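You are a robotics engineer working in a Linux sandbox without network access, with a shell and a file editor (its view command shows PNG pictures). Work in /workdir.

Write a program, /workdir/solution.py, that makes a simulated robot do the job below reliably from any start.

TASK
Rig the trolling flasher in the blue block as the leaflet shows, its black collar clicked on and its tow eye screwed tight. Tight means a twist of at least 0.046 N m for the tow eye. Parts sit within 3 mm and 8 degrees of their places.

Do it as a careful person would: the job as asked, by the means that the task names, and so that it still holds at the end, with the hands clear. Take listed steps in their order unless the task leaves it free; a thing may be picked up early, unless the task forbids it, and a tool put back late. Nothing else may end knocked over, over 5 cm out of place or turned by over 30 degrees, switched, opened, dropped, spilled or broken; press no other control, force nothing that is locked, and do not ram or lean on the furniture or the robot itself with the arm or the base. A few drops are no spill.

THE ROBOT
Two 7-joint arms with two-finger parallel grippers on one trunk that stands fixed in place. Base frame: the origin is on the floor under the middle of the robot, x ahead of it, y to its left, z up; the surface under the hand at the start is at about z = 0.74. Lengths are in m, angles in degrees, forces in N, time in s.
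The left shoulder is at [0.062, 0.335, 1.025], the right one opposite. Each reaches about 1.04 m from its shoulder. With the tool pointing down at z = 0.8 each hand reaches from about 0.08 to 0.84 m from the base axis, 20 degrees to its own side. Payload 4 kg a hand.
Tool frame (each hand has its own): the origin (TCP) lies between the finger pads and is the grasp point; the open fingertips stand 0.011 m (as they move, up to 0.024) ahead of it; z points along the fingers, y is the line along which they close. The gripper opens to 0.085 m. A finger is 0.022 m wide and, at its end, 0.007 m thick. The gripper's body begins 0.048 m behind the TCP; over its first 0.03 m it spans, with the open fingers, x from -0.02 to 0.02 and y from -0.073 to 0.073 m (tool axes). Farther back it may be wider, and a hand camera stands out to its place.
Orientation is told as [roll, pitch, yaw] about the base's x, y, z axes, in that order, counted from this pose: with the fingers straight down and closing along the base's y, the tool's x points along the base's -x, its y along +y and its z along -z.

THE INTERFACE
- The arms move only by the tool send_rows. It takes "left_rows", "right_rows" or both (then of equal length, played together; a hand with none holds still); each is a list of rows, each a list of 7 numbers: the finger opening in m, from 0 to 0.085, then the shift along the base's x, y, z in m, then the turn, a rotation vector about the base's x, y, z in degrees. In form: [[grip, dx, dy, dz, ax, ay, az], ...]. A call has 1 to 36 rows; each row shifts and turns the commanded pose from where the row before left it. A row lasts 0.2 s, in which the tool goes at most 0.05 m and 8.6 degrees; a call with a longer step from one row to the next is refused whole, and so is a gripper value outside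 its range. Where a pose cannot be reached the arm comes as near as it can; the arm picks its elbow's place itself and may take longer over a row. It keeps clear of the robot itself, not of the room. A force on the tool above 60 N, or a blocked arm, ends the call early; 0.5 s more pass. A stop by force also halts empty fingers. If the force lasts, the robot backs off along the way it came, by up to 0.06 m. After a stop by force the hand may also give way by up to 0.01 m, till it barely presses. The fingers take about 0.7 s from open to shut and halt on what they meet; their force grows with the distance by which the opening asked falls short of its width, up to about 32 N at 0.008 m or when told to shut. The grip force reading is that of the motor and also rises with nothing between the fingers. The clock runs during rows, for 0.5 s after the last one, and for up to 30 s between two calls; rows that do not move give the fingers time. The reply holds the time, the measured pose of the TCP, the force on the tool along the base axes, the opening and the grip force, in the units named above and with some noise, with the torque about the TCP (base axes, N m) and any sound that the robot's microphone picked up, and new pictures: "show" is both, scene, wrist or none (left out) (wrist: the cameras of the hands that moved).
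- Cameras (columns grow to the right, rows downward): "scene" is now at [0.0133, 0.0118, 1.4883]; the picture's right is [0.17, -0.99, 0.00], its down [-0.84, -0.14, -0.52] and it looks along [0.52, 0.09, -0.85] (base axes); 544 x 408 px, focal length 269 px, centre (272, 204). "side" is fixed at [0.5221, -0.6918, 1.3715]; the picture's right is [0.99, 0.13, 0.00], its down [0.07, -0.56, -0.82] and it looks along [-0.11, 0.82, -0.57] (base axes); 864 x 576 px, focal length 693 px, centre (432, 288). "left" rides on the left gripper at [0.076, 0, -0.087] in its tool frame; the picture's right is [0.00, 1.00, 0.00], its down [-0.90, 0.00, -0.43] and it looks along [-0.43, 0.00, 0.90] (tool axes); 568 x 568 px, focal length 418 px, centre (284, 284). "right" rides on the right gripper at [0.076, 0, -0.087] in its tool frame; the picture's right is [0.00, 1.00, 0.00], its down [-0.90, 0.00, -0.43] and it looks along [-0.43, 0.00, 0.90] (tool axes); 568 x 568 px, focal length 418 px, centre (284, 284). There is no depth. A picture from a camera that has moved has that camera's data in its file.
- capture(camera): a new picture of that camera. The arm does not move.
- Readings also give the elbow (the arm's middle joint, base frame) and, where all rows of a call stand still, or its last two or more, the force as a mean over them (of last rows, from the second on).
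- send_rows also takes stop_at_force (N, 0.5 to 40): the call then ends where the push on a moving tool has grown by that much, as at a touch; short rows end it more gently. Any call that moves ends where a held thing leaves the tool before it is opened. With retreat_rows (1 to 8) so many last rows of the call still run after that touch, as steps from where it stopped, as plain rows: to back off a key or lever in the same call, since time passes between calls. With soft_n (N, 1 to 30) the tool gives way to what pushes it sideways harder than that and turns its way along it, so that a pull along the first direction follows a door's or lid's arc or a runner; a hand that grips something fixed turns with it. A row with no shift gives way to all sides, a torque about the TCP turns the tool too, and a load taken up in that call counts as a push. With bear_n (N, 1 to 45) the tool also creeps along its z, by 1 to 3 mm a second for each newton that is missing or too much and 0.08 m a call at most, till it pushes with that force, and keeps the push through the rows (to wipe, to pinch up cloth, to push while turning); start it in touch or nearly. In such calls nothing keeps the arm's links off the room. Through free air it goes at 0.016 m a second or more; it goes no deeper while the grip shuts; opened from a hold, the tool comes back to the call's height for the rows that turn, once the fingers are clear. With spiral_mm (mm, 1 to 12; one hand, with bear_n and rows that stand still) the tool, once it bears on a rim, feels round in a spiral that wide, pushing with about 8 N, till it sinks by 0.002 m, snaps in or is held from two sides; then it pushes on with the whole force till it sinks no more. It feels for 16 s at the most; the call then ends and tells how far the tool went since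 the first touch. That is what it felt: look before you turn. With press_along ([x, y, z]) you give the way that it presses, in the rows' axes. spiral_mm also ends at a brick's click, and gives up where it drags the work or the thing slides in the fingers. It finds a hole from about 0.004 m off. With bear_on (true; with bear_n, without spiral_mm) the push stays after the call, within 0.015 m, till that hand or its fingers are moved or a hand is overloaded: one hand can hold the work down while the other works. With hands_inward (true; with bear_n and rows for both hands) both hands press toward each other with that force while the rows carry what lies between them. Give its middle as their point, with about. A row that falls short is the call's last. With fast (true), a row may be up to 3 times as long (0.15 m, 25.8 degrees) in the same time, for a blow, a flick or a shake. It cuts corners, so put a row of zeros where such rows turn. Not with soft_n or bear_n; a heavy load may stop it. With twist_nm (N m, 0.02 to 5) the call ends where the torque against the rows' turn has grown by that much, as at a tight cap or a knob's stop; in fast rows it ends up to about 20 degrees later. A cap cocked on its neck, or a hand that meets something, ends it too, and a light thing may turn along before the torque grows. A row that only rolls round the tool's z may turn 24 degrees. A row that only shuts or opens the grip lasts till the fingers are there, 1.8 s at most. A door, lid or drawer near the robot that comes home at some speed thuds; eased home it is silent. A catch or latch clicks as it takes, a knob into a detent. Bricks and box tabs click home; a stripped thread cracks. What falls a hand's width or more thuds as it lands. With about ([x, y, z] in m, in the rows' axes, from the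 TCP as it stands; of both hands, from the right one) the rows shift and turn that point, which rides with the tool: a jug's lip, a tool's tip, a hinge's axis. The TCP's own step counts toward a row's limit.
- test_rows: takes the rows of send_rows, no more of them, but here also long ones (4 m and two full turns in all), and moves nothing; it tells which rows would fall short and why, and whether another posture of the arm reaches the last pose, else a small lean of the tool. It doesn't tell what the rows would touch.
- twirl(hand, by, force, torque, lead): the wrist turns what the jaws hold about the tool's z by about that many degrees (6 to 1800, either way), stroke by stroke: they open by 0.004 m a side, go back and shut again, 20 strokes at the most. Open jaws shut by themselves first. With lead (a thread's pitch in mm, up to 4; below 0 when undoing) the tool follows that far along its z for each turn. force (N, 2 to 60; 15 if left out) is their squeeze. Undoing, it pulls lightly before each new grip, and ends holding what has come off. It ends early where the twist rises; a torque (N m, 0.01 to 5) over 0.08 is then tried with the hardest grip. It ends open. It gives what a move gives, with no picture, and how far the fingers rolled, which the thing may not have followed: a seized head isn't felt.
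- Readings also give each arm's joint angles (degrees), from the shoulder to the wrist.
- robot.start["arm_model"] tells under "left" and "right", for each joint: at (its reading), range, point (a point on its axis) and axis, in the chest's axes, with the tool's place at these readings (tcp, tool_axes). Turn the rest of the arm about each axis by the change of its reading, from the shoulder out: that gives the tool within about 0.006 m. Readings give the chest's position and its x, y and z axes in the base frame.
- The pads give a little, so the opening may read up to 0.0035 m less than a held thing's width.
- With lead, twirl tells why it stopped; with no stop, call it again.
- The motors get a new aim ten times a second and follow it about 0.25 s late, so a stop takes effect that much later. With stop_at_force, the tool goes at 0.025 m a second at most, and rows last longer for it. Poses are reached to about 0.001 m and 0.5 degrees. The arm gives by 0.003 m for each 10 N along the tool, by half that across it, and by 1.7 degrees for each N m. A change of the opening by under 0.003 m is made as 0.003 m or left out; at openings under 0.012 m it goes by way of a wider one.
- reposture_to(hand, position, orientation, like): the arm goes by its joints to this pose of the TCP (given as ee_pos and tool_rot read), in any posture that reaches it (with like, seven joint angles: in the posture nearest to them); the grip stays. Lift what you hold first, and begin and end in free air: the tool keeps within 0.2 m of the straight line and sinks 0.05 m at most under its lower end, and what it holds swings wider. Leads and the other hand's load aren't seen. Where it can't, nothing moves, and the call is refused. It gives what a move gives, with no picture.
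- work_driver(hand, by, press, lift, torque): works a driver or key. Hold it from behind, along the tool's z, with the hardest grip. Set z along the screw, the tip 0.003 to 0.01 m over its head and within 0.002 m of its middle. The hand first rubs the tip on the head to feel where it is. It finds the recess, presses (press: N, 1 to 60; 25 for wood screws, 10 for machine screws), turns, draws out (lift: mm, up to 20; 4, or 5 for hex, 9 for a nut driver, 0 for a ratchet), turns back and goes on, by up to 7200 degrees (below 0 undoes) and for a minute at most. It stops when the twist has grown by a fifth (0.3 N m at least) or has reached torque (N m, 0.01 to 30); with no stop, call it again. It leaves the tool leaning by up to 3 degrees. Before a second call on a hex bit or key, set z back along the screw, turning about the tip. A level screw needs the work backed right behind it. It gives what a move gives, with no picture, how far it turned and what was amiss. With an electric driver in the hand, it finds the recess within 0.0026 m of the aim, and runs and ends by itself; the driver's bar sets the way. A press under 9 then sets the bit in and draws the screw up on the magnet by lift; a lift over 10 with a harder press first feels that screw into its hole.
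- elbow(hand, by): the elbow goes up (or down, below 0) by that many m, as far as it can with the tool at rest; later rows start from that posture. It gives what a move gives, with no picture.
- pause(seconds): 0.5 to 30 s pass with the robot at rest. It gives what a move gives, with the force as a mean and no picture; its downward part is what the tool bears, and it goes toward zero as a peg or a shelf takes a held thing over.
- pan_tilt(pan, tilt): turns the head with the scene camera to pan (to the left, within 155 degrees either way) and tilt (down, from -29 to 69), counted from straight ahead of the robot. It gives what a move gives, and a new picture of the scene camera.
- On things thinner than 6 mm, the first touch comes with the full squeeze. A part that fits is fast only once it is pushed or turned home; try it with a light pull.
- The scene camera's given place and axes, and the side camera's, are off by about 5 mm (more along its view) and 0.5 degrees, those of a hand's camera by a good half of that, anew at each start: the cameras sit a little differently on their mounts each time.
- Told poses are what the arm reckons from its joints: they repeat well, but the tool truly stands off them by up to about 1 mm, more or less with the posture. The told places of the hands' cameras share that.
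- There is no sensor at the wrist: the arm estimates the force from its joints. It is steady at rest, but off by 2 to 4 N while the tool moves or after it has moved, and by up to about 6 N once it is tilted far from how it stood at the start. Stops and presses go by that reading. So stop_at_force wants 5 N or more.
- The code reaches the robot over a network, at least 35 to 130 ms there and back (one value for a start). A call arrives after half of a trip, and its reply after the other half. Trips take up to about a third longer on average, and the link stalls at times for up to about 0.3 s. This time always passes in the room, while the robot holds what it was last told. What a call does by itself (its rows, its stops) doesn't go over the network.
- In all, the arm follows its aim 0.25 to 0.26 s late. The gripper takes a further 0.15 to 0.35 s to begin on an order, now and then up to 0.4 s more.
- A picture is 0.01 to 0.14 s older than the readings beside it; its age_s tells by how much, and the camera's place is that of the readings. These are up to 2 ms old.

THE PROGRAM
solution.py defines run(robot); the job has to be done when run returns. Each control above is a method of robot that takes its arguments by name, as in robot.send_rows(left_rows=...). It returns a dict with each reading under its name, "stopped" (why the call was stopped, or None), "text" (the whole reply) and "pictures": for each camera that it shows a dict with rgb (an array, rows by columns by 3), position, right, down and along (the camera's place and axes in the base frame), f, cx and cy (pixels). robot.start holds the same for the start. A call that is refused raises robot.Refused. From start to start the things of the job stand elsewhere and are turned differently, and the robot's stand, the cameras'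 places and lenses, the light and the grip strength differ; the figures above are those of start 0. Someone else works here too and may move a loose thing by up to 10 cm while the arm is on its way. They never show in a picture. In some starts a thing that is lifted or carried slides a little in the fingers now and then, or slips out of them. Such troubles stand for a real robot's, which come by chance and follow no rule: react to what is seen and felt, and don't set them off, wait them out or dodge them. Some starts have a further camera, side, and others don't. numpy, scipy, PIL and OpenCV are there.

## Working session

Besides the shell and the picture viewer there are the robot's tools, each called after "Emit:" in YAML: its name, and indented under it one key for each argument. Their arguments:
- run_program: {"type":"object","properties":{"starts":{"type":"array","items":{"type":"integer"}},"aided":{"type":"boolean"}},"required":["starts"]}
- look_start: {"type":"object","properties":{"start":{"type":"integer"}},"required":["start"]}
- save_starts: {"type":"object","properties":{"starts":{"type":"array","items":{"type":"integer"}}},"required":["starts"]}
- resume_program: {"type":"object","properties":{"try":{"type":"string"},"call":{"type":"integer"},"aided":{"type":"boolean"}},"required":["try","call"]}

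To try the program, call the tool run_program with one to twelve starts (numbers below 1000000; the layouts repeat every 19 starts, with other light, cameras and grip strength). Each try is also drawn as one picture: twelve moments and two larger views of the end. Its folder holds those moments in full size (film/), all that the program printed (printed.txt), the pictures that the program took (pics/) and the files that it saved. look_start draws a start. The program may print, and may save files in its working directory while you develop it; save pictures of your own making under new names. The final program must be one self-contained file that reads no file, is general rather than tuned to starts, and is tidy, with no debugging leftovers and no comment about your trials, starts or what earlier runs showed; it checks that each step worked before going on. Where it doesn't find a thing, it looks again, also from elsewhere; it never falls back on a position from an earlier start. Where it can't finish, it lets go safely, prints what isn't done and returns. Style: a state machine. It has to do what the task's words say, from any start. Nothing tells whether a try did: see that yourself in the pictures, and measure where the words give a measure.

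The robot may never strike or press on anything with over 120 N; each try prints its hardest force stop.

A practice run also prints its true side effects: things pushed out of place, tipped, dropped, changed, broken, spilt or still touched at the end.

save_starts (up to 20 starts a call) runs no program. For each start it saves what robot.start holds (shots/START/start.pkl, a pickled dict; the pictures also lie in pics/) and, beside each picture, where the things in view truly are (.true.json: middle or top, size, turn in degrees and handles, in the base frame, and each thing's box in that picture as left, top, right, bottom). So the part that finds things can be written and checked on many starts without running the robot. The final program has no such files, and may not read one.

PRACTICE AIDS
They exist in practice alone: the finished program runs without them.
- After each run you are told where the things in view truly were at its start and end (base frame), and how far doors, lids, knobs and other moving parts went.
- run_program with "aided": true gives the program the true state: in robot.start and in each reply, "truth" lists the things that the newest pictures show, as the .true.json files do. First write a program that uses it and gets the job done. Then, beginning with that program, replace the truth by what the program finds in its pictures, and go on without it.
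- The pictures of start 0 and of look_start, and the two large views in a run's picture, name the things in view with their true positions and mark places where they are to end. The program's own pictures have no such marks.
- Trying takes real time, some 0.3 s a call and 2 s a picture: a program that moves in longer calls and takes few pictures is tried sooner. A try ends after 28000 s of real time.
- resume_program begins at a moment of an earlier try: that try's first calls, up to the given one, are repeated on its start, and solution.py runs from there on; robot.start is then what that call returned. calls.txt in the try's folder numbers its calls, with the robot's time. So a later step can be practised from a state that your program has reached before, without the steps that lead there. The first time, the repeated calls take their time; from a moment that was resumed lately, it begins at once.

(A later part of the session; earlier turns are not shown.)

```bash
cd /workdir; sed -n 1,450p src/g_job.py
```

```text
# ---------------------------------------------------------------- the job

ORDER = ["shaft", "keel weight", "green bead", "star bush", "disc star", "collar", "red bead", "leaf carrier", "core tube",
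         "leaf", "leaf", "leaf", "leaf", "leaf hood", "red bead", "nose cone", "green bead", "tow eye"]
TAB_DEPTH = 18.5 * MM
LEAF_SEAT = np.array([22, 0, 3]) * MM
CRAMPED = 0.1  # from the shaft, where the hand has no room once the star is on
TRIES = 7  # for each step
SLIDING_GRIP = 0.03  # the opening with which two fingertips slide a flat part
TIGHT = 0.07  # N m; 0.046 are asked for
PITCH = 0.7  # mm
PLAIN = 0.22  # how plainly a picture has to show a part on the rig


class Rigger(Mover):
    """The job as a state machine: each state does one thing, checks it, and returns the next state."""

    def __init__(self, robot):
        super().__init__(robot)
        self.part = self.grasp = self.arm = None
        self.block = self.shaft = self.side = None
        self.sweeps = self.troubles = self.handlings = 0
        self.clicked = self.felt = False
        self.misleading, self.useless = [], []

    def run(self):
        state = self.get_bearings
        while state:
            try:
                state = state()
            except (Trouble, self.robot.Refused) as trouble:
                print("Step %d: %s." % (len(self.rig) + 1, trouble))
                self.troubles += 1
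                state = self.recover if self.troubles < TRIES else self.finish
            checkpoint(self, state)

    @property
    def rig(self):
        return self.bench.rig if self.bench else []

    def rigged(self, shape):
        return [thing for thing in self.rig if thing.shape is shape]

    # ------------------------------------------------------------ looking round

    def get_bearings(self):
        """Finds the hands' cameras and the board. Till it is surveyed, all that is low over the board counts as taken."""
        pictures = self.robot.start["pictures"]
        self.bench = Bench(find_board(fixed_view(pictures["scene"])))
        self.bench.fixtures = [Body(BOARD, self.bench.board.shifted(UP * 0.18))]
        for arm in self.arms:
            arm.mount, share = find_mount(pictures[arm.name])
            log(arm, "mount %.2f" % share)
        return self.survey

    def survey(self):
        """Finds all the parts that are not yet on the rig; if one is missing, with a second set of pictures."""
        if self.arm and self.arm.load:
            return self.place()
        views = []
        for _ in range(2):
            views += self.sweep(self.sweeps)
            self.sweeps += 1
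            if views and self.find_things(views):
                break
        return self.next_part

    def find_things(self, views):
        """Puts what the pictures show on the bench, and tells whether that is all and beyond doubt."""
        first, bench = self.block is None, self.bench
        if first:
            board = best_move(BOARD, bench.board, views, shifts(*LEVEL * 0.03))
            bench = Bench(fit(BOARD, board, views, [0.01, 0.01, 0.0001], [0.01, 0.01, 2])[0])
        search = Search(bench, views, bench.board([0.06, 0, 0]), np.array([0.3, 0.56]), 2 * MM, self.misleading)
        search.explain(*bench.rig, *[body for body in bench.fixtures if body.shape in (LEAFLET, STANDS[LEAFLET])])
        bench.loose = [thing for thing in bench.loose if self.still_there(search, thing)]
        search.explain(*bench.loose)
        needed, complete = ORDER[len(bench.rig):] + ["leaflet", "block"] * first, True
        for kind in KINDS.values():
            for _ in range(needed.count(kind.name) - sum(thing.kind is kind for thing in bench.loose)):
                thing, quality = search.find(kind) if first else self.find_lost(search, kind)
                note("survey", thing, None, quality, views if kind.shape is EYE or not first else [])
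                complete &= quality > kind.sure
                if quality > (1 if first else 0.6) * kind.sure:
                    (bench.loose if kind.name in ORDER else bench.fixtures).append(thing)
                    search.explain(thing)
                    if first and kind.shape in STANDS and thing.stands:
                        bench.fixtures.append(Body(STANDS[kind.shape], thing.pose))
                        search.explain(bench.fixtures[-1])
            if kind.shape is LEAFLET:
                search.explain_room()
        blocks = [body for body in bench.fixtures if body.shape is BLOCK]
        if blocks and (complete or self.sweeps > 1):
            self.bench, self.block = bench, blocks[0]
        return complete

    @staticmethod
    def still_there(search, thing):
        quality, pose = search.rate(thing.kind, thing.pose)
        note("kept", thing, None, quality, [])
        thing.measured = False
        return quality > thing.kind.sure and norm(pose(thing.shape.middle) - thing.middle) < 0.006

    def stands(self, shape):
        return [body for body in self.bench.fixtures if body.shape is STANDS[shape]]

    def free_stands(self, shape):
        loads = [arm.load for arm in self.arms]
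        taken = [thing.pose.p for thing in self.bench.loose if thing.perched and thing not in loads]
        return [stand for stand in self.stands(shape) if all(norm(place - stand.pose.p) > 0.015 for place in taken)]

    def find_lost(self, search, kind):
        """A part that is not where it was, and how well it fits the pictures. A leaf may be back in the rack."""
        options = [search.find(kind, fallen=True)]
        for stand in self.free_stands(LEAF) if kind.shape is LEAF else ():
            quality, pose = search.rate(kind, stand.pose)
            options.append((Thing(kind, pose), quality))
        return max(options, key=lambda option: option[1])

    def find_again(self, thing, views):
        """A closer measure of a thing that should be in these pictures; None if it is not."""
        kind, prior = thing.kind, thing.pose
        if thing.perched:
            rough = best_move(kind.shape, prior, views, shifts(*LEVEL * 0.006))
            pose, quality = fit(kind.shape, rough, views, [0.003, 0.003, 0.001], [1, 1, 4], pivot=UP * kind.hold)
        elif kind.shape is SHAFT:
            pose, quality = fit_fallen_shaft(prior, views)
        else:
            search = Search(self.bench, views, thing.middle, kind.shape.radius + 0.02, MM)
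            search.explain(*[body for body in self.bench.bodies(thing) if body.cloud[:, 2].max() > thing.middle[2] + 0.015 or not kind.perch])
            found, quality = search.find(kind, thing.fallen, [prior])
            pose = found.pose
            if kind.shape is LEAF:
                pose = read_leaf(pose, views)
        note("located", Thing(kind, pose), prior, quality, views)
        return pose if quality > (0.5 if thing.perched else 0.8 * kind.sure) else None

    # ------------------------------------------------------------ choosing and taking

    def next_part(self):
        """Picks the part that is due. Before the star makes the rig wide, what lies close round it is cleared away."""
        if len(self.rig) == len(ORDER):
            return self.finish
        loose = sorted(self.bench.loose, key=lambda thing: self.from_block(thing.middle) * (-1 if thing.perched else 1))
        due = [thing for thing in loose if self.is_due(thing)]
        if not due:
            raise Trouble("the %s is not to be seen" % ORDER[len(self.rig)])
        if due[0].shape is STAR and self.troubles < 3:
            due = [thing for thing in loose if self.from_block(thing.middle) < CRAMPED and not thing.kind.perch] or due
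        self.part = due[self.troubles // 3 % len(due)]
        return self.approach

    def is_due(self, thing):
        return thing.kind.name == ORDER[len(self.rig)]

    def from_block(self, point):
        return norm((point - self.block.pose.p)[:2])

    def strain(self, arm, pose):
        """How awkward a pose is for an arm."""
        wrist = arm.chain.wrist(pose)
        az, tilt = hand_angles(pose.R)
        askew = abs(wrap(az - azimuth(wrist)))
        straight = max(0, 30 - askew) / 10 * (tilt > 40)
        crossed = max(0, -(wrist + arm.chain.shoulder)[1] * np.sign(arm.chain.shoulder[1]) - 0.03) / 0.05
        return (max(0, askew - 70) / (20 if tilt > 25 else 50) + straight + crossed + max(0, norm(wrist) - 0.63) / 0.02
                + max(0, 0.36 - norm(wrist)) / 0.02 + max(0, 0.2 - (wrist + arm.chain.shoulder)[0]) / 0.03)

    def effort(self, arm, pose):
        """The strain of a pose, and the bother of turning the hand to it or of changing hands."""
        return self.strain(arm, pose) + (angle_between(pose.R, arm.aim.R) / 90 if arm is self.arm else 3)

    def grasps(self, part):
        """The arms and grasps that can take a part, the best first; once it is measured, rather those at hand."""
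        bench = self.bench
        cloud, options = np.concatenate([bench.cloud(self.part), bench.rim_near(part)]), []
        for grasp in grasps_of(part, bench.floor(part.middle)):
            pose, boxes = grasp.pose @ grasp.tool, hand_boxes(spread_for(grasp.width))
            if bench.headroom(pose, boxes) < (0.8 if part.flat else -0.5) * MM:
                continue
            gap = min(bench.room(pose.shifted(part.way_off * z), boxes, cloud) for z in (0, 0.012, 0.025, 0.045, 0.07))
            if gap > 1.0 * MM:
                cost = grasp.cost + max(0, 0.012 - gap) / 0.002 + max(0, 0.004 - gap) / 0.0005
                options += [(cost + self.effort(arm, pose) - 3 * self.at_hand(arm, pose), arm, grasp) for arm in self.arms]
        for _, arm, grasp in sorted(options, key=lambda option: option[0])[:12 if part.flat else None]:
            pose = grasp.pose @ grasp.tool
            if self.reaches(arm, pose.shifted(part.way_off * 0.08), pose) and self.leads_on(arm, grasp):
                yield arm, grasp

    def at_hand(self, arm, pose):
        return self.part.measured and arm is self.arm and angle_between(pose.R, arm.aim.R) < 20

    def leads_on(self, arm, grasp):
        """Whether the arm can go on with a grasp: to a stand, or with the tow eye or a leaf to the shaft from straight above."""
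        if not grasp.final:
            return not self.part.flat or any(self.ways_back(arm, grasp.tool.inverse(), grasp.width))
        if self.part.shape not in (EYE, LEAF):
            return True
        return norm(arm.chain.wrist(Pose(self.shaft.pose(UP * (SHAFT.height + 0.04)), hand(0, 0)))) < 0.715

    def approach(self):
        """Goes over the part and measures it closely; if that calls for another grasp, goes there anew."""
        part = self.part
        self.handlings += 1
        if self.handlings % 20 == 0:
            raise Trouble("the %s does not come to lie as it should" % part.kind.name)
        for arm, grasp in itertools.islice(self.grasps(part), 20):
            if self.at_hand(arm, grasp.pose @ grasp.tool):
                self.grasp = grasp
                return self.take
            if self.inspect(arm, grasp.pose @ grasp.tool, grasp.pose(grasp.spot)):
                return self.approach
        views = [(arm, Pose(part.middle + UP * 0.015, hand(az, tilt)))
                 for arm in self.arms * (not part.measured) for az in range(-180, 180, 30) for tilt in (10, 40)]
        for arm, pose in sorted(views, key=lambda view: self.effort(*view) + lean(-view[1].axis) / 20):
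            if self.inspect(arm, pose, part.middle):
                return self.approach
        if part.flat and part.measured:
            return self.slide_flat
        raise Trouble("there is no way to take the %s" % part.kind.name)

    def looks_over(self, pose, lowest):
        """Openings, each with two poses over a pose of the hand, in which it touches nothing and its camera sees the part."""
        cloud, narrow = self.bench.cloud(), min(OPEN, 2 * self.part.shape.radius + 0.02)
        for rise, (opening, first, second) in itertools.product(
                lowest + np.arange(0, 0.1, 0.02), ((OPEN, 0.028, -0.02), (narrow, 0.04, 0), (narrow, -0.04, 0), (narrow, 0, 0))):
            looks = [pose.shifted(UP * (rise + z) + side * pose.R[:, 1]) for z, side in ((0.03, first), (0.01, second))]
            path, boxes = spread([*looks, pose.shifted(UP * (rise + 0.01))]), hand_boxes(opening)
            if all(self.bench.room(each, boxes, cloud) > 0.005 for each in path):
                yield opening, looks

    def inspect(self, arm, pose, spot):
        """Measures the part from two places over a pose of the hand, and tells whether the arm got there."""
        part = self.part
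        lowest = max(0.02, part.cloud[:, 2].max() - spot[2] + 0.012)
        for arm.grip, looks in itertools.islice(self.looks_over(pose, lowest), 3):
            if self.reaches(arm, *looks, pose):
                if arm.grip < arm.opening - 0.005:
                    arm.move(rest=3)
                if self.go(arm, looks[0], [looks[1], pose]):
                    break
        else:
            return False
        self.arm = arm
        pose = self.find_again(part, [arm.look(), arm.look(looks[1])])
        if not pose:
            self.bench.forget(part)
            self.misleading.append(part.middle)
            raise Trouble("the %s is not where it was" % part.kind.name)
        for stand in self.stands(part.shape) if part.perched else ():
            if norm(stand.pose.p - part.pose.p) < 0.015:
                stand.pose = pose
        part.measured, part.pose = norm(pose(part.shape.middle) - part.middle) < 0.012, pose
        return True

    def take(self):
        arm, part, grasp = self.arm, self.part, self.grasp
        part.pose = grasp.pose
        pose, up = part.pose @ grasp.tool, part.way_off
        arm.grip = spread_for(grasp.width)
        arm.move(pose.shifted(up * (arm.aim.p[2] - pose.p[2])), rest=2)
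        arm.settle(pose.shifted(up * 0.016), grasp.pinch, rise=6 * MM)
        if not arm.slide(up * ((pose.p - arm.pose.p) @ up), step=0.003, stop_at_force=10) and arm.pose.p[2] > pose.p[2] + 2.5 * MM:
            raise Trouble("the fingers met something beside the %s" % part.kind.name)
        arm.set_grip(0.0, rest=3)
        log(arm, "shut", pose)
        if not max(-0.004, -grasp.width / 2) < arm.opening - grasp.width < 0.003:
            arm.set_grip(spread_for(max(arm.opening, grasp.width)), rest=3)
            raise Trouble("the %s is not between the fingers" % part.kind.name)
        held = arm.pose.inverse() @ part.pose
        arm.load, arm.held, arm.width = part, held.shifted([0, -held(grasp.spot)[1], 0]), arm.opening
        self.check_hold([arm.look(arm.aim.shifted(up * 0.01), arm.aim.shifted(up * 0.045), step=0.012)])
        return self.place()

    def place(self):
        """The state that puts the held part in its place, or down if it is not yet due or needs another grip."""
        if not (self.grasp.final and self.is_due(self.part)):
            return self.lay_aside()
        return {SHAFT: self.stand_shaft, LEAF: self.slot_leaf, EYE: self.start_eye}.get(self.part.shape, self.thread)

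    def check_hold(self, views):
        """Measures how the part sits between the fingers, where it may have slid."""
        arm, shape, spot = self.arm, self.part.shape, self.grasp.spot
        if self.part.kind.perch:
            return
        views, prior = [view.in_hand() for view in views], arm.held
        arm.held, share = fit(shape, prior, views, [0.001, 0.0003, 0.001], [1, 3, 1], reaches=(5, 3, 2, 2), pivot=spot)
        across = np.cross([0, 1, 0], unit(prior(spot) - arm.mount.p))
        slid = best_move(shape, prior, views, np.array([[*across * 0.005, 0, 0, 0], [0, 0, 0, 0, 0.35, 0]]), spot)
        slid, slid_share = fit(shape, slid, views, [0.002, 0.0003, 0.002], [1, 5, 1], reaches=(5, 3, 2, 2), pivot=spot)
        note("slid", Thing(self.part.kind, slid), prior, slid_share, [])
        if slid_share > share + 0.08:
            arm.held, share = slid, slid_share
        note("held", Thing(self.part.kind, arm.held), prior, share, views)

    def check_rim_hold(self, view):
        """Measures how a leaf or the star sits when held by its rim: it can slide in its plane and swing about the pads."""
        arm, shape = self.arm, self.part.shape
        views, axle = [view.in_hand(arm.held)], arm.held.R[1]
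        along = np.cross(axle, [0, 1, 0] if shape is LEAF else UP)
        moves = np.array([[*along * 0.012, 0, 0, 0], [0, 0, 0, *axle * 0.3]])
        rough = best_move(shape, Pose(), views, moves, self.grasp.spot)
        pose, share = fit(shape, rough, views, (0.02 + 2 * abs(along) + 0.3 * abs(axle)) * MM, 1 + 3 * abs(axle), pivot=self.grasp.spot)
        note("held", Thing(self.part.kind, arm.held @ pose), arm.held, share, [view.in_hand()])
        arm.held = arm.held @ pose

    def let_go(self, pose):
        """Opens the fingers on the part where it now stands."""
        arm = self.arm
        arm.load, arm.lost, self.part.pose, self.part.measured = None, None, pose, False
        arm.set_grip(spread_for(arm.width), rest=3)

    def free_spots(self, least=0.02):
        """Bare places on the board, with the gap that the part would leave there to the nearest thing."""
        grid = np.mgrid[-1:1.01:0.1, -1:1.01:0.05].reshape(2, -1).T * (self.bench.half - 0.035)
        spots, cloud = self.bench.board(np.c_[grid, np.zeros(len(grid))]), self.bench.cloud(self.part)
        gaps = cKDTree(cloud[:, :2]).query(spots[:, :2])[0] - self.part.shape.radius
        return [(spot, gap) for spot, gap in zip(spots, gaps) if gap > least and self.from_block(spot) > 1.4 * CRAMPED]

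    def set_down(self):
        """Puts a part on a bare spot: upright if the hand can turn it so, else on its side."""
        arm, part = self.arm, self.part
        boxes, cloud = hand_boxes(spread_for(arm.width)), self.bench.cloud(part)
        _, over_origin, stands = landing(part.kind, arm.held, arm.width)
        options = []
        for spot, gap in self.free_spots():
            for az in azimuth(spot - arm.chain.shoulder) + np.array([0, 50, -50, 90, -90]):
                pose = Pose(at_height(spot, BOARD_Z), spin(az)) @ over_origin
                cost = self.effort(arm, pose) + max(0, 0.06 - gap) / 0.008 + abs(spot[1] - self.bench.board.p[1]) / 0.15
                options.append((cost + max(0, 0.06 - self.bench.inset(spot)) / 0.02, pose))
        for _, pose in sorted(options, key=lambda option: option[0])[:600]:
            if min(self.bench.room(pose.shifted(UP * z), boxes, cloud) for z in (0, 0.03, 0.06)) > 0.012:
                if self.reaches(arm, pose.shifted(UP * 0.08), pose) and self.go(arm, pose.shifted(UP * 0.03), [pose]):
                    break
        else:
            raise Trouble("there is no room to set the %s down" % part.kind.name)
        arm.move(pose.shifted(UP * 0.008), step=0.01)
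        self.lower(0.012, step=0.001, force=6)
        log(arm, "set down", pose)
        landed = arm.pose @ arm.held
        axes = swing(landed.axis, UP) @ landed.R if stands else landed.R
        self.let_go(part.shape.resting(axes, landed(part.shape.middle), BOARD_Z))
        part.fallen = True
        arm.slide(UP * (part.shape.height + 0.02), step=0.012)
        return self.approach if self.is_due(part) else self.next_part

    def ways_back(self, arm, held, width):
        """The places on the free stands to which the arm can bring a part that it holds so, the easiest first."""
        shape, boxes, cloud, options = self.part.shape, hand_boxes(spread_for(width)), self.bench.cloud(self.part), []
        for stand, angle in itertools.product(self.free_stands(shape), range(0, 360, 30 if shape is STAR else 180)):
            place = stand.pose @ Pose(R=spin(angle))
            goal = place @ held.inverse()
            gap = min(self.bench.headroom(goal, boxes), *[self.bench.room(goal.shifted(UP * z), boxes, cloud) for z in (0, 0.025, 0.05)])
            if gap > 3 * MM:
                options.append((self.strain(arm, goal) + max(0, 0.015 - gap) / 0.003, place, goal))
        for _, place, goal in sorted(options, key=lambda option: option[0]):
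            if self.reaches(arm, goal.shifted(UP * 0.08), goal):
                yield place

    def put_back(self):
        """Puts a leaf, the star or the shaft on its stand, from where it can be taken with the right grip."""
        arm, part = self.arm, self.part
        for place in self.ways_back(arm, arm.held, arm.width):
            goal = place @ arm.held.inverse()
            if self.go(arm, goal.shifted(UP * 0.04), [goal]):
                break
        else:
            return self.set_down
        if not self.grasp.final:
            self.check_rim_hold(arm.look())
        mouth = 0.022 if part.shape is LEAF else 0.014
        for aside in (0, 1.5, -1.5, 3, -3):
            arm.settle(place.shifted(UP * mouth + place.R[:, 1] * aside * MM) @ arm.held.inverse(), arm.held.p, rise=6 * MM)
            note("over", Thing(part.kind, arm.pose @ arm.held), None, 0, [arm.look()])
            foot = self.lower(mouth + 0.002, step=0.0012, force=6)
            log(arm, "back %.1f" % ((foot - place.p)[2] / MM))
            if part.shape is not LEAF or foot[2] < place.p[2] + 0.006:
                break
            arm.slide(UP * 0.01, step=0.004)
        else:
            raise Trouble("the leaf does not go into the rack")
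        self.let_go(place)
        part.fallen = part.shape is not LEAF
        arm.slide(UP * 0.03 - (0.03 * arm.aim.axis if part.shape is LEAF else 0), step=0.008)
        return self.approach

    def lower(self, distance, down=-UP, step=0.0015, force=7):
        """Lowers the held part till it meets something, and tells where its foot is then."""
        self.arm.slide(down * distance, step=step, stop_at_force=force)
        return self.arm.pose(self.arm.held.p)

    def count_in(self):
        """Takes the part as done."""
        self.bench.forget(self.part)
        self.rig.append(self.part)
        self.troubles, self.handlings, self.misleading, self.useless = 0, 0, [], []
        return self.next_part

    # ------------------------------------------------------------ a leaf or the star that lies flat

    def edge_places(self):
        """Poses in which the flat part juts out over the board's edge, a leaf with its top end; the nearest first.

        Where it already lies so, it has proved to be out of reach.
        """
        part, options = self.part, []
        for point in self.bench.rim[3::7]:
            out = self.bench.outward(point)
            angle = wrap(out - azimuth(part.pose.axis)) if part.shape is LEAF else wrap(out - part.pose.yaw, 90)
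            shift = (point - 0.007 * heading(out) - part.middle) * [1, 1, 0]
            if norm(shift) < 0.012 and abs(angle) < 8 and self.bench.inset(part.middle) < 0.011:
                self.useless.append(point)
            options.append((norm(shift) / 0.05 + abs(angle) / 90, point, angle, shift))
        return [(angle, shift) for _, point, angle, shift in sorted(options, key=lambda option: option[0])
                if all(norm(point - place) > 0.04 for place in self.useless)]

    def slides(self):
        """Turns and shifts that bring the flat part on, the best first.

        Straight to a place at the edge where it can be taken; else to a bare spot on the way; else away from what hems it in.
        """
        part, cloud, rim = self.part, self.bench.cloud(self.part), self.part.cloud
        beside = cloud[(cloud[:, 2] < rim[:, 2].max() + 0.006) & (cloud[:, 2] > rim[:, 2].min() - 0.003)]
        hindrances = cKDTree(np.r_[beside[:, :2], [[0, 0]]])

        def gaps(start, end):
            return np.array([hindrances.query(move(rim)[:, :2], distance_upper_bound=0.03)[0].min(initial=0.03)
                             for move in slide_path(part.middle, start, end, 0.008)])

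        def free(start, end):
            gap = gaps(start, end)
            return np.all(gap > np.minimum(gap[0] - 1.5 * MM + 0.5 * MM * np.arange(len(gap)), 4 * MM))

        here, goals = (0, np.zeros(3)), []
        for goal in self.edge_places() if rim[:, 2].max() < BOARD_Z + 0.009 else ():
            there = Thing(part.kind, slide_path(part.middle, goal, goal)[-1] @ part.pose, True)
            there.pose = part.shape.resting(levelled(there.pose.R), there.middle, BOARD_Z)
            if gaps(goal, goal)[0] > 5 * MM and any(self.grasps(there)):
                goals.append(goal)
                if free(here, goal):
                    yield goal
        shifts_to_spots = sorted([(spot - part.middle) * [1, 1, 0] for spot, _ in self.free_spots(-0.02)], key=norm)
        for shift, goal in itertools.product(shifts_to_spots, goals[:12]):
            for via in ((goal[0], shift), (0, shift)) if norm(shift) > 0.02 else ():
                if free(here, via) and free(via, goal):
                    yield via
        nudges = [(0, 0.045 * heading(az)) for az in range(0, 360, 20) if self.bench.inset(part.middle + 0.045 * heading(az)) > 0.025]
        yield from sorted(nudges, key=lambda nudge: -gaps(here, nudge).mean())
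```

```bash
cd /workdir; sed -n 451,900p src/g_job.py
```

```text
    def fingertips_on(self, moves):
        """Arms and paths of the hand with which two fingertips can lead the flat part through moves, the best first."""
        part, options = self.part, []
        cloud, boxes = self.bench.cloud(part), hand_boxes(SLIDING_GRIP)
        top = at_height(part.middle, part.cloud[norm((part.cloud - part.middle)[:, :2]) < 0.022, 2].max())
        sides = azimuth(part.pose.axis) + np.array([90, -90]) if part.shape is LEAF else range(0, 360, 30)
        for az, tilt in itertools.product(sides, (0, 25, -25, 50)):
            start = pinching(top, hand(az, tilt), np.array([-np.sign(tilt) * PAD_HALF, 0, fingertip(SLIDING_GRIP)]))
            path = [move @ start for move in moves]
            if all(self.bench.room(pose, boxes, cloud) > 2 * MM for pose in [start.shifted(UP * 0.03), *path]):
                options += [(self.effort(arm, start) + self.strain(arm, path[-1]) + abs(tilt) / 10, arm, path) for arm in self.arms]
        return [option[1:] for option in sorted(options, key=lambda option: option[0])]

    def slide_flat(self):
        """Slides a flat part under two fingertips, since it can be taken only where it juts out."""
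        part = self.part
        for slide in itertools.islice(self.slides(), 150):
            moves = slide_path(part.middle, (0, np.zeros(3)), slide)
            for arm, path in self.fingertips_on(moves):
                if self.reaches(arm, path[0].shifted(UP * 0.06), *path):
                    arm.set_grip(SLIDING_GRIP, rest=3)
                    if self.go(arm, path[0].shifted(UP * 0.03), path):
                        self.arm = arm
                        self.lead(path)
                        pose = moves[-1] @ part.pose
                        part.pose = part.shape.resting(levelled(pose.R), pose(part.shape.middle), BOARD_Z)
                        part.measured = False
                        return self.approach
        raise Trouble("there is no way to slide the %s" % part.kind.name)

    def lead(self, path):
        """Sets the fingertips down at the start of a path and leads them along it under a light push."""
        arm = self.arm
        arm.settle(path[0].shifted(UP * 0.008))
        arm.slide(-UP * 0.012, step=0.001, stop_at_force=6)
        log(arm, "touch", path[0])
        arm.press(6, -UP)
        for first in range(1, len(path), 7):
            poses = [Pose(at_height(pose.p, arm.aim.p[2]), pose.R) for pose in path[first:first + 7]]
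            arm.press(6, -UP, *poses, rest=0, turn_step=1.5)
            log(arm, "led", poses[-1])
        arm.slide(UP * 0.03, step=0.005)

    # ------------------------------------------------------------ the shaft

    def stand_shaft(self):
        """Puts the shaft's tab into the block's slot."""
        arm, block = self.arm, self.block
        options = [block.pose @ Pose(UP * BLOCK.height, spin(angle)) @ arm.held.inverse() for angle in (0, 180)]
        for goal in sorted(options, key=lambda pose: self.strain(arm, pose)):
            looks = [goal.shifted(UP * 0.025 + way * goal.R[:, 1]) for way in (0.045, -0.045)]
            if self.go(arm, looks[0], [looks[1], goal.shifted(-UP * TAB_DEPTH)]):
                break
        else:
            return self.lay_aside()
        views, prior = [arm.look(), arm.look(looks[1])], block.pose
        rough = best_move(BLOCK, prior, views, shifts(*LEVEL * 0.005))
        block.pose, share = fit(BLOCK, rough, views, [0.003, 0.003, 0.0002], [0.01, 0.01, 2])
        note("block", block, prior, share, views)
        goal, mouth = block.pose @ prior.inverse() @ goal, block.pose.p[2] + BLOCK.height
        arm.move(goal.shifted(UP * 0.015), step=0.02)
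        for along, across in ((0, 0), (1.5, 0), (-1.5, 0), (0, 1.2), (0, -1.2), (3, 0), (-3, 0), (0, 2.4), (0, -2.4)):
            arm.settle(goal.shifted(block.pose.R @ [along * MM, across * MM, 0.004]), arm.held.p)
            depth = self.work_tab_in(mouth)
            if depth > TAB_DEPTH - 0.003:
                self.let_go(Pose(block.pose(UP * (BLOCK.height - TAB_DEPTH)), block.pose.R))
                self.shaft, self.felt = self.part, True
                return self.draw_back
            arm.slide(UP * (depth + 0.006), step=0.005)
        raise Trouble("the shaft does not go into the block")

    def work_tab_in(self, mouth):
        """Lowers the tab; where it sticks in the slot, twists it to and fro under a push. Tells how deep it has got."""
        arm = self.arm
        depth, twist = mouth - self.lower(TAB_DEPTH + 0.008, force=8)[2], 0
        log(arm, "in %.1f" % (depth / MM))
        for angle in (0, 2, -2, 4, -4, 7, -7, 0):
            if not 0.5 * MM < depth < TAB_DEPTH - 0.003:
                break
            foot = arm.pose(arm.held.p)
            arm.press(12 if depth < 0.005 else 20, -UP, swung(arm.aim, foot, angle - twist))
            depth, twist = mouth - arm.pose(arm.held.p)[2], angle
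            log(arm, "twisted %d: %.1f" % (angle, depth / MM))
        if depth > TAB_DEPTH - 0.003:
            arm.press(15, -UP)
            log(arm, "home %.1f" % ((mouth - arm.pose(arm.held.p)[2]) / MM))
        return depth

    def measure_shaft(self, views):
        """Measures the shaft's lean from the sides of its bare upper stretch."""
        height, last = self.stack_height(), self.rig[-1]
        pieces = [Rod(max(height / MM + 1, 150), SHAFT.height / MM - 0.5)]
        if SHAFT.height - height < 0.04:
            pieces += last.shape.raised(height - last.shape.height)
        bare = Shape(*pieces)
        upright = Pose(self.shaft.pose.p, self.block.pose.R)
        pivot = UP * TAB_DEPTH / 2
        rough = best_move(bare, upright, views, np.c_[np.zeros((2, 3)), LEVEL * np.radians(2.6)], pivot)
        pose, share = fit(bare, rough, views, 0.0001, [1.5, 1.5, 0.01], reaches=(2, 2), pivot=pivot)
        note("shaft", Thing(Kind("rod", bare, "", 0, 223, 0), pose), upright, share, views)
        if share < 0.45:
            raise Trouble("the shaft's tip is not to be seen")
        self.shaft.pose = Pose(upright.p, pose.R)

    def stack_height(self, count=None):
        """How far up the shaft the parts on it reach, or the first of them."""
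        return 25 * MM + sum(thing.kind.rise for thing in self.rig[1:count])

    def on_axis(self, thing):
        """Where a rigged thing sits if the shaft stands plumb."""
        height = self.stack_height(self.rig.index(thing)) - thing.kind.sink
        return Pose(self.shaft.pose.p + UP * height, spin(thing.pose.yaw))

    def on_shaft(self, height, az):
        """The tool pose that has the held part's foot at a height on the shaft, with the camera side toward az."""
        held, shaft = self.arm.held, self.shaft.pose
        axis = -UP if self.part.shape is EYE else held.axis
        R = hand(az, upright_tilt(axis))
        return pinching(shaft(UP * height), swing(R @ axis, shaft.axis) @ R, held.p)

    def lower_on_shaft(self, height, **options):
        """Lowers the held part along the shaft toward a height, and tells how far above that it has stopped."""
        shaft, arm = self.shaft.pose, self.arm
        foot = self.lower(shaft.local(arm.pose(arm.held.p))[2] - height, -shaft.axis, **options)
        log(arm, "lowered to %.1f: %.1f short" % (height / MM, (shaft.local(foot)[2] - height) / MM))
        return shaft.local(foot)[2] - height

    # ------------------------------------------------------------ parts that go on the shaft

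    def looks_at_tip(self, az):
        """Two poses from which the camera sees the shaft's tip beside the held part."""
        over = self.on_shaft(SHAFT.height + 0.014, az)
        back = -np.sign(hand_angles(over.R)[1] - 5) * heading(az)
        reach = max(0.045, norm(self.part.shape.corners[:, :2]).max() + 0.02)
        if back @ heading(az) > 0:
            reach = 0.015
        return [over.shifted(reach * back + way * heading(az + 90)) for way in (0.045, -0.045)]

    def can_thread(self):
        """Whether the hand clears the shaft and the parts on it, as the part now sits in the fingers."""
        tilt = upright_tilt(self.arm.held.axis)
        return 44 < tilt < 70 or -42 < tilt < -26

    def sides(self, seat):
        """From where the hand can come to the shaft, the best first; after a trouble, rather from another side."""
        arm = self.arm
        cloud, boxes = self.bench.cloud(self.part, *self.rig), hand_boxes(spread_for(arm.width))
        sides = np.arange(-180, 180, 10.0)
        if self.part.shape in (STAR, CARRIER):
            twist = (self.on_shaft(seat, 0) @ arm.held).yaw
            sides = self.block.pose.yaw - twist + np.arange(0, 360, 90)
        options = []
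        for az in sides:
            low, looks = self.on_shaft(seat, az), self.looks_at_tip(az)
            away = low.shifted(self.way_out(low) + UP * 0.02)
            gap = min(self.bench.room(pose, boxes, cloud) for pose in (low, away))
            if gap > 3 * MM:
                cost = self.effort(arm, low) + max(self.strain(arm, pose) for pose in looks) + max(0, 0.02 - gap) / 0.003
                cost += 5 * (self.troubles > 0 and self.side is not None and abs(wrap(az - self.side)) < 25)
                options.append((cost, az, (looks[0].shifted(UP * 0.02), *looks, self.on_shaft(SHAFT.height, az), low, away)))
        for _, az, poses in sorted(options, key=lambda option: option[0]):
            if self.reaches(arm, *poses):
                yield az, poses[1:]

    def way_out(self, pose):
        """The level step that takes open fingers off the shaft."""
        return -0.06 * unit(pose.axis * [1, 1, 0])

    def thread(self):
        """Puts the held part over the shaft's tip."""
        arm, shape = self.arm, self.part.shape
        top, seat, self.felt = SHAFT.height, self.seat_height(), False
        for self.side, poses in itertools.islice(self.sides(seat), 8 * self.can_thread()):
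            if self.go(arm, poses[0], poses[1:]):
                break
        else:
            return self.lay_aside()
        views = [arm.look(), arm.look(poses[1])]
        self.measure_shaft(views)
        self.check_hold(views)
        if not self.can_thread():
            return self.lay_aside()
        arm.move(self.on_shaft(top + 0.014, self.side), step=0.02)
        arm.settle(self.on_shaft(top + 0.004, self.side), arm.held.p)
        log(arm, "settled", self.on_shaft(top + 0.004, self.side))
        arm.heard = ""
        entry = min(0.014, top - seat - 0.002)
        if self.lower_on_shaft(top - entry, force=8) > max(entry - 0.005, 0.002):
            raise Trouble("the %s does not go over the shaft" % self.part.kind.name)
        note("entered", Thing(self.part.kind, arm.pose @ arm.held), None, 0, [arm.look()])
        return self.seat

    def seat(self):
        """Lowers the part onto the one below and lets go. If it slips, it slides there by itself."""
        arm, part = self.arm, self.part
        try:
            self.descend(self.seat_height())
            if part.shape is COLLAR:
                self.push_till_click()
        except Trouble:
            if arm.load:
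                raise
        self.let_go(Pose(self.shaft.pose(UP * self.seat_height()), (arm.pose @ arm.held).R))
        return self.press_collar if part.shape is COLLAR and not self.clicked else self.draw_back

    def seat_height(self):
        return self.stack_height() - self.part.kind.sink

    def descend(self, seat):
        """The star and the collar have to find the bush's boss on their way down, the hood the tips of the leaves."""
        arm, shape = self.arm, self.part.shape
        wide_bore = shape in (STAR, COLLAR)
        if SHAFT.height - seat > 0.035:
            self.lower_on_shaft(seat + 0.018, step=0.005, force=10)
        for offset in np.r_[np.zeros((1, 3)), circle(4) * 1.2 * MM]:
            if wide_bore:
                arm.settle(self.on_shaft(seat + 0.013, self.side).shifted(offset), arm.held.p)
            else:
                arm.slide(offset)
            above = self.lower_on_shaft(seat - 0.005, step=0.0012, force=6) - 0.005
            if above < (0.0045 if shape is COLLAR else 0.003):
                self.felt = above > -0.003
                return
            arm.slide(UP * 0.008 - offset * (not wide_bore), step=0.004)
        raise Trouble("the %s does not go down to its place" % self.part.kind.name)

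    def push_till_click(self):
        arm = self.arm
        for force in (18, 30, 45):
            arm.heard = ""
            try:
                arm.press(force, -self.shaft.pose.axis, rest=8)
            finally:
                self.clicked = "snap" in arm.heard or "click" in arm.heard
            log(arm, "pushed %d" % force)
            if self.clicked:
                return

    def press_collar(self):
        """Presses the collar down with the fingertips, one on each side of the bush's boss, till it clicks."""
        arm, gap = self.arm, 0.017
        corner = np.array([-PAD_HALF, 0, fingertip(gap)])
        arm.slide(UP * 0.018, step=0.008)
        arm.grip = gap
        for back in (1.0, 3.0, -1.0):
            pose = pinching(self.part.pose(UP * COLLAR.height) - back * MM * heading(self.side), hand(self.side, THREAD_TILT), corner)
            arm.move(pose.shifted(UP * 0.02), step=0.01)
            arm.settle(pose.shifted(UP * 0.012), corner, rise=6 * MM)
            arm.slide(-UP * 0.015, step=0.0012, stop_at_force=8)
            log(arm, "touch", pose)
            self.push_till_click()
            arm.slide(UP * 0.012, step=0.005)
            if self.clicked:
                break
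        return self.draw_back

    def draw_back(self):
        """Takes the fingers off the shaft and looks whether the part is in its place."""
        arm, part = self.arm, self.part
        lifted = arm.aim.shifted(UP * 0.015)
        arm.move(lifted, step=0.008)
        arm.grip = max(arm.grip, 0.04)
        view = arm.look(lifted.shifted(self.way_out(lifted) + UP * 0.01), step=0.02)
        seen = presence(part, view, self.bench.board)
        note("rigged", part, None, seen, [view])
        return self.count_in() if seen > PLAIN or self.felt else self.check_shaft

    def check_shaft(self):
        """Looks whether a part that has slipped over the shaft has come down to its place."""
        arm, part = self.arm, self.part
        part.pose = Pose(self.shaft.pose(UP * self.seat_height()), self.block.pose.R)
        pose = Pose(part.pose.p + UP * 0.035 - 0.06 * heading(self.side), hand(self.side, THREAD_TILT))
        arm.set_grip(0.06, rest=3)
        self.travel(arm, pose)
        view = arm.look()
        turns = [Thing(part.kind, part.pose @ Pose(R=spin(angle))) for angle in range(0, 90, 8 if part.shape in (STAR, CARRIER) else 90)]
        seen, part.pose = max([(presence(each, view, self.bench.board), each.pose) for each in turns], key=lambda each: each[0])
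        note("checked", part, None, seen, [view])
        if seen < PLAIN:
            self.bench.forget(part)
            return self.survey
        return self.press_collar if part.shape is COLLAR and not self.clicked else self.count_in()

    # ------------------------------------------------------------ the leaves

    def leaf_seat(self, slot, turned=0.0):
        return self.rigged(CARRIER)[0].pose @ Pose(R=spin(90 * slot + turned)) @ Pose(LEAF_SEAT)

    def place_rotor(self, pose):
        self.rigged(CARRIER)[0].pose = pose
        for leaf in self.rigged(LEAF):
            leaf.pose = self.leaf_seat(leaf.slot)

    def measure_rotor(self, views):
        carrier = self.rigged(CARRIER)[0]
        pivot, prior = UP * 0.021, self.on_axis(carrier)
        turned = best_move(CARRIER, prior, views, np.array([[0, 0, 0, 0, 0, 0.7], [0, 0, 0.001, 0, 0, 0]]), pivot)
        fits = [fit(CARRIER, pose, views, [0.002, 0.002, 0.0005], [0.5, 0.5, 5], pivot=pivot) for pose in (prior, turned)]
        pose, share = max(fits, key=lambda each: each[1])
        note("rotor", Thing(carrier.kind, pose), carrier.pose, share, views)
        self.place_rotor(pose)

    def over_slot(self, slot, turned=0.0):
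        """The tool poses in which the held leaf is brought to a slot, the last with the leaf in its seat."""
        seat = self.leaf_seat(slot, turned)
        goal = seat @ self.arm.held.inverse()
        return [goal.shifted(UP * 0.03 + seat.R @ [0.015, 0.02, 0]), goal.shifted(UP * 0.028), goal]

    def slot_leaf(self):
        arm, part = self.arm, self.part
        empty = set(range(4)) - {leaf.slot for leaf in self.rigged(LEAF)}
        for slot in sorted(empty, key=lambda slot: self.strain(arm, self.over_slot(slot)[1])):
            poses = self.over_slot(slot)
            if self.go(arm, poses[0], poses[1:]):
                break
        else:
            raise Trouble("no slot for the leaf is within reach")
        self.measure_rotor([arm.look(), arm.look(poses[1])])
        goal, seat = self.over_slot(slot)[-1], self.leaf_seat(slot)
        arm.settle(goal.shifted(seat.axis * 0.022), arm.held.p, rise=6 * MM)
        note("over", Thing(part.kind, arm.pose @ arm.held), None, 0, [arm.look()])
        foot = self.lower(0.026, -seat.axis, step=0.0012, force=6)
        log(arm, "in", goal)
        if foot[2] > seat.p[2] + 0.005:
            raise Trouble("the leaf does not go into its slot")
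        part.slot = slot
        self.turn_rotor(empty - {slot})
        self.let_go(self.leaf_seat(slot))
        arm.slide(UP * 0.025, step=0.008)
        view = self.glance(arm, part.pose.R @ [0.012, 0.03, 0], part.pose.R @ [0.012, -0.03, 0])
        found, share = fit(LEAF, part.pose, [view], 0.001, 3)
        note("rigged", Thing(part.kind, found), part.pose, share, [view])
        return self.count_in()

    def turn_rotor(self, empty):
        """Turns the carrier by the leaf in the fingers: to bring an empty slot near, at last to square it with the block."""
        arm, carrier = self.arm, self.rigged(CARRIER)[0]
        askew = wrap(carrier.pose.yaw - self.block.pose.yaw, 90)
        options = []
        for angle in np.arange(-90, 91, 15 if empty else 90) - askew:
            strain = min([self.strain(arm, self.over_slot(slot, angle)[1]) for slot in empty], default=0)
            options.append((max(0, strain - 1.5) + abs(angle) / 90, angle))
        start = carrier.pose.inverse() @ arm.aim.shifted(UP * 1.5 * MM)
        for _, angle in sorted(options):
            arc = [carrier.pose @ Pose(R=spin(each)) @ start for each in np.linspace(0, angle, int(abs(angle) / 4) + 2)]
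            if self.roomy(arm, arm.chain.follow(arm.joints, arc + spread([arc[-1], arc[-1].shifted(UP * 0.04)]))):
                if abs(angle) > 2:
                    arm.move(*arc, rest=1)
                    log(arm, "turned %.0f" % angle)
                    self.place_rotor(carrier.pose @ Pose(R=spin(angle)))
                return

    # ------------------------------------------------------------ the tow eye

    def start_eye(self):
        """Sets the tow eye on the shaft's tip."""
        arm, top = self.arm, SHAFT.height
        az = azimuth(self.shaft.pose.p - arm.chain.shoulder)
        over = self.on_shaft(top + 0.015, az)
        looks = [over.shifted(-0.01 * heading(az) + way * heading(az + 90)) for way in (0.04, -0.04)]
        self.travel(arm, looks[0], [looks[1], self.on_shaft(top - 0.012, az)])
        views = [arm.look(), arm.look(looks[1])]
        self.measure_shaft(views)
        self.check_hold(views)
        arm.move(self.on_shaft(top + 0.014, az), step=0.02)
        arm.settle(self.on_shaft(top + 0.004, az), arm.held.p)
        short = self.lower_on_shaft(top - 0.012, step=0.001, force=6)
        note("ontip", Thing(self.part.kind, arm.pose @ arm.held), None, 0, [arm.look()])
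        if not 0.0015 < short < 0.0135:
            raise Trouble("the tow eye does not sit on the shaft's tip")
        return self.tighten

    def twirl(self, by):
        """Screws the tow eye on, and tells whether it has come tight."""
        arm = self.arm
        try:
            arm.read(self.robot.twirl(hand=arm.name, by=by, force=25, torque=TIGHT, lead=PITCH))
        except self.robot.Refused:
            arm.take_stock()
        arm.aim, arm.grip = arm.pose, arm.opening
        log(arm, "twirl")
        if arm.opening < 0.008:
            raise Trouble("the tow eye has come off the shaft")
        return "torque asked for" in (arm.reply["stopped"] or "")

    def tighten(self):
        arm, start = self.arm, self.arm.pose.p[2]
        arm.load = None
        tight = any(self.twirl(240) for _ in range(20)) and self.twirl(60)
        self.part.pose = Pose(self.shaft.pose(UP * (SHAFT.height - 0.007)), self.shaft.pose.R)
        arm.set_grip(0.04, rest=3)
        arm.slide(UP * 0.04, step=0.01)
        note("tight", self.part, None, start - arm.pose.p[2] + 0.04, [self.glance(arm, [0, 0.03, 0])])
        if not tight:
            raise Trouble("the tow eye does not come tight")
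        return self.count_in()

    # ------------------------------------------------------------ troubles and the end

    def lay_aside(self):
        return self.put_back if self.part.kind.perch else self.set_down

    def recover(self):
        """Gets clear. A part still in the fingers is tried again, at times with a new grip; a lost one is looked for."""
        arm, part = self.arm, self.part
        if not arm:
            return self.survey
        arm.take_stock()
        over_shaft = arm.lost and self.shaft and self.from_block(arm.lost(part.shape.middle)) < 0.03
        if arm.lost:
            self.bench.forget(part)
        if not arm.load:
            arm.lost = None
            arm.set_grip(max(arm.grip, spread_for(arm.width)), rest=3)
        self.leave(arm)
        if arm.load:
            return self.place() if self.troubles % 3 else self.lay_aside()
        return self.check_shaft if over_shaft and self.side is not None and part.shape not in (LEAF, EYE) else self.survey

    def finish(self):
        """Puts down what is held, takes the hands away and tells what is left undone."""
        for step in (lambda: self.lay_aside()(), self.set_down, self.let_down):
            with contextlib.suppress(Trouble, self.robot.Refused):
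                if self.arm and self.arm.load:
                    self.leave(self.arm)
                    step()
        for arm in self.arms:
            with contextlib.suppress(Trouble, self.robot.Refused):
                self.park(arm)
        left = ORDER[len(self.rig):] + ["clicking the collar on"] * (bool(self.rigged(COLLAR)) and not self.clicked)
        print("Not done: %s." % ", ".join(left) if left else "The flasher is rigged.")

    def let_down(self):
        """Lowers what is held onto whatever is below, and lets go."""
        self.lower(self.arm.pose.p[2] - TABLE_Z, step=0.004)
        self.let_go(self.arm.pose @ self.arm.held)


def run(robot):
    Rigger(robot).run()
```

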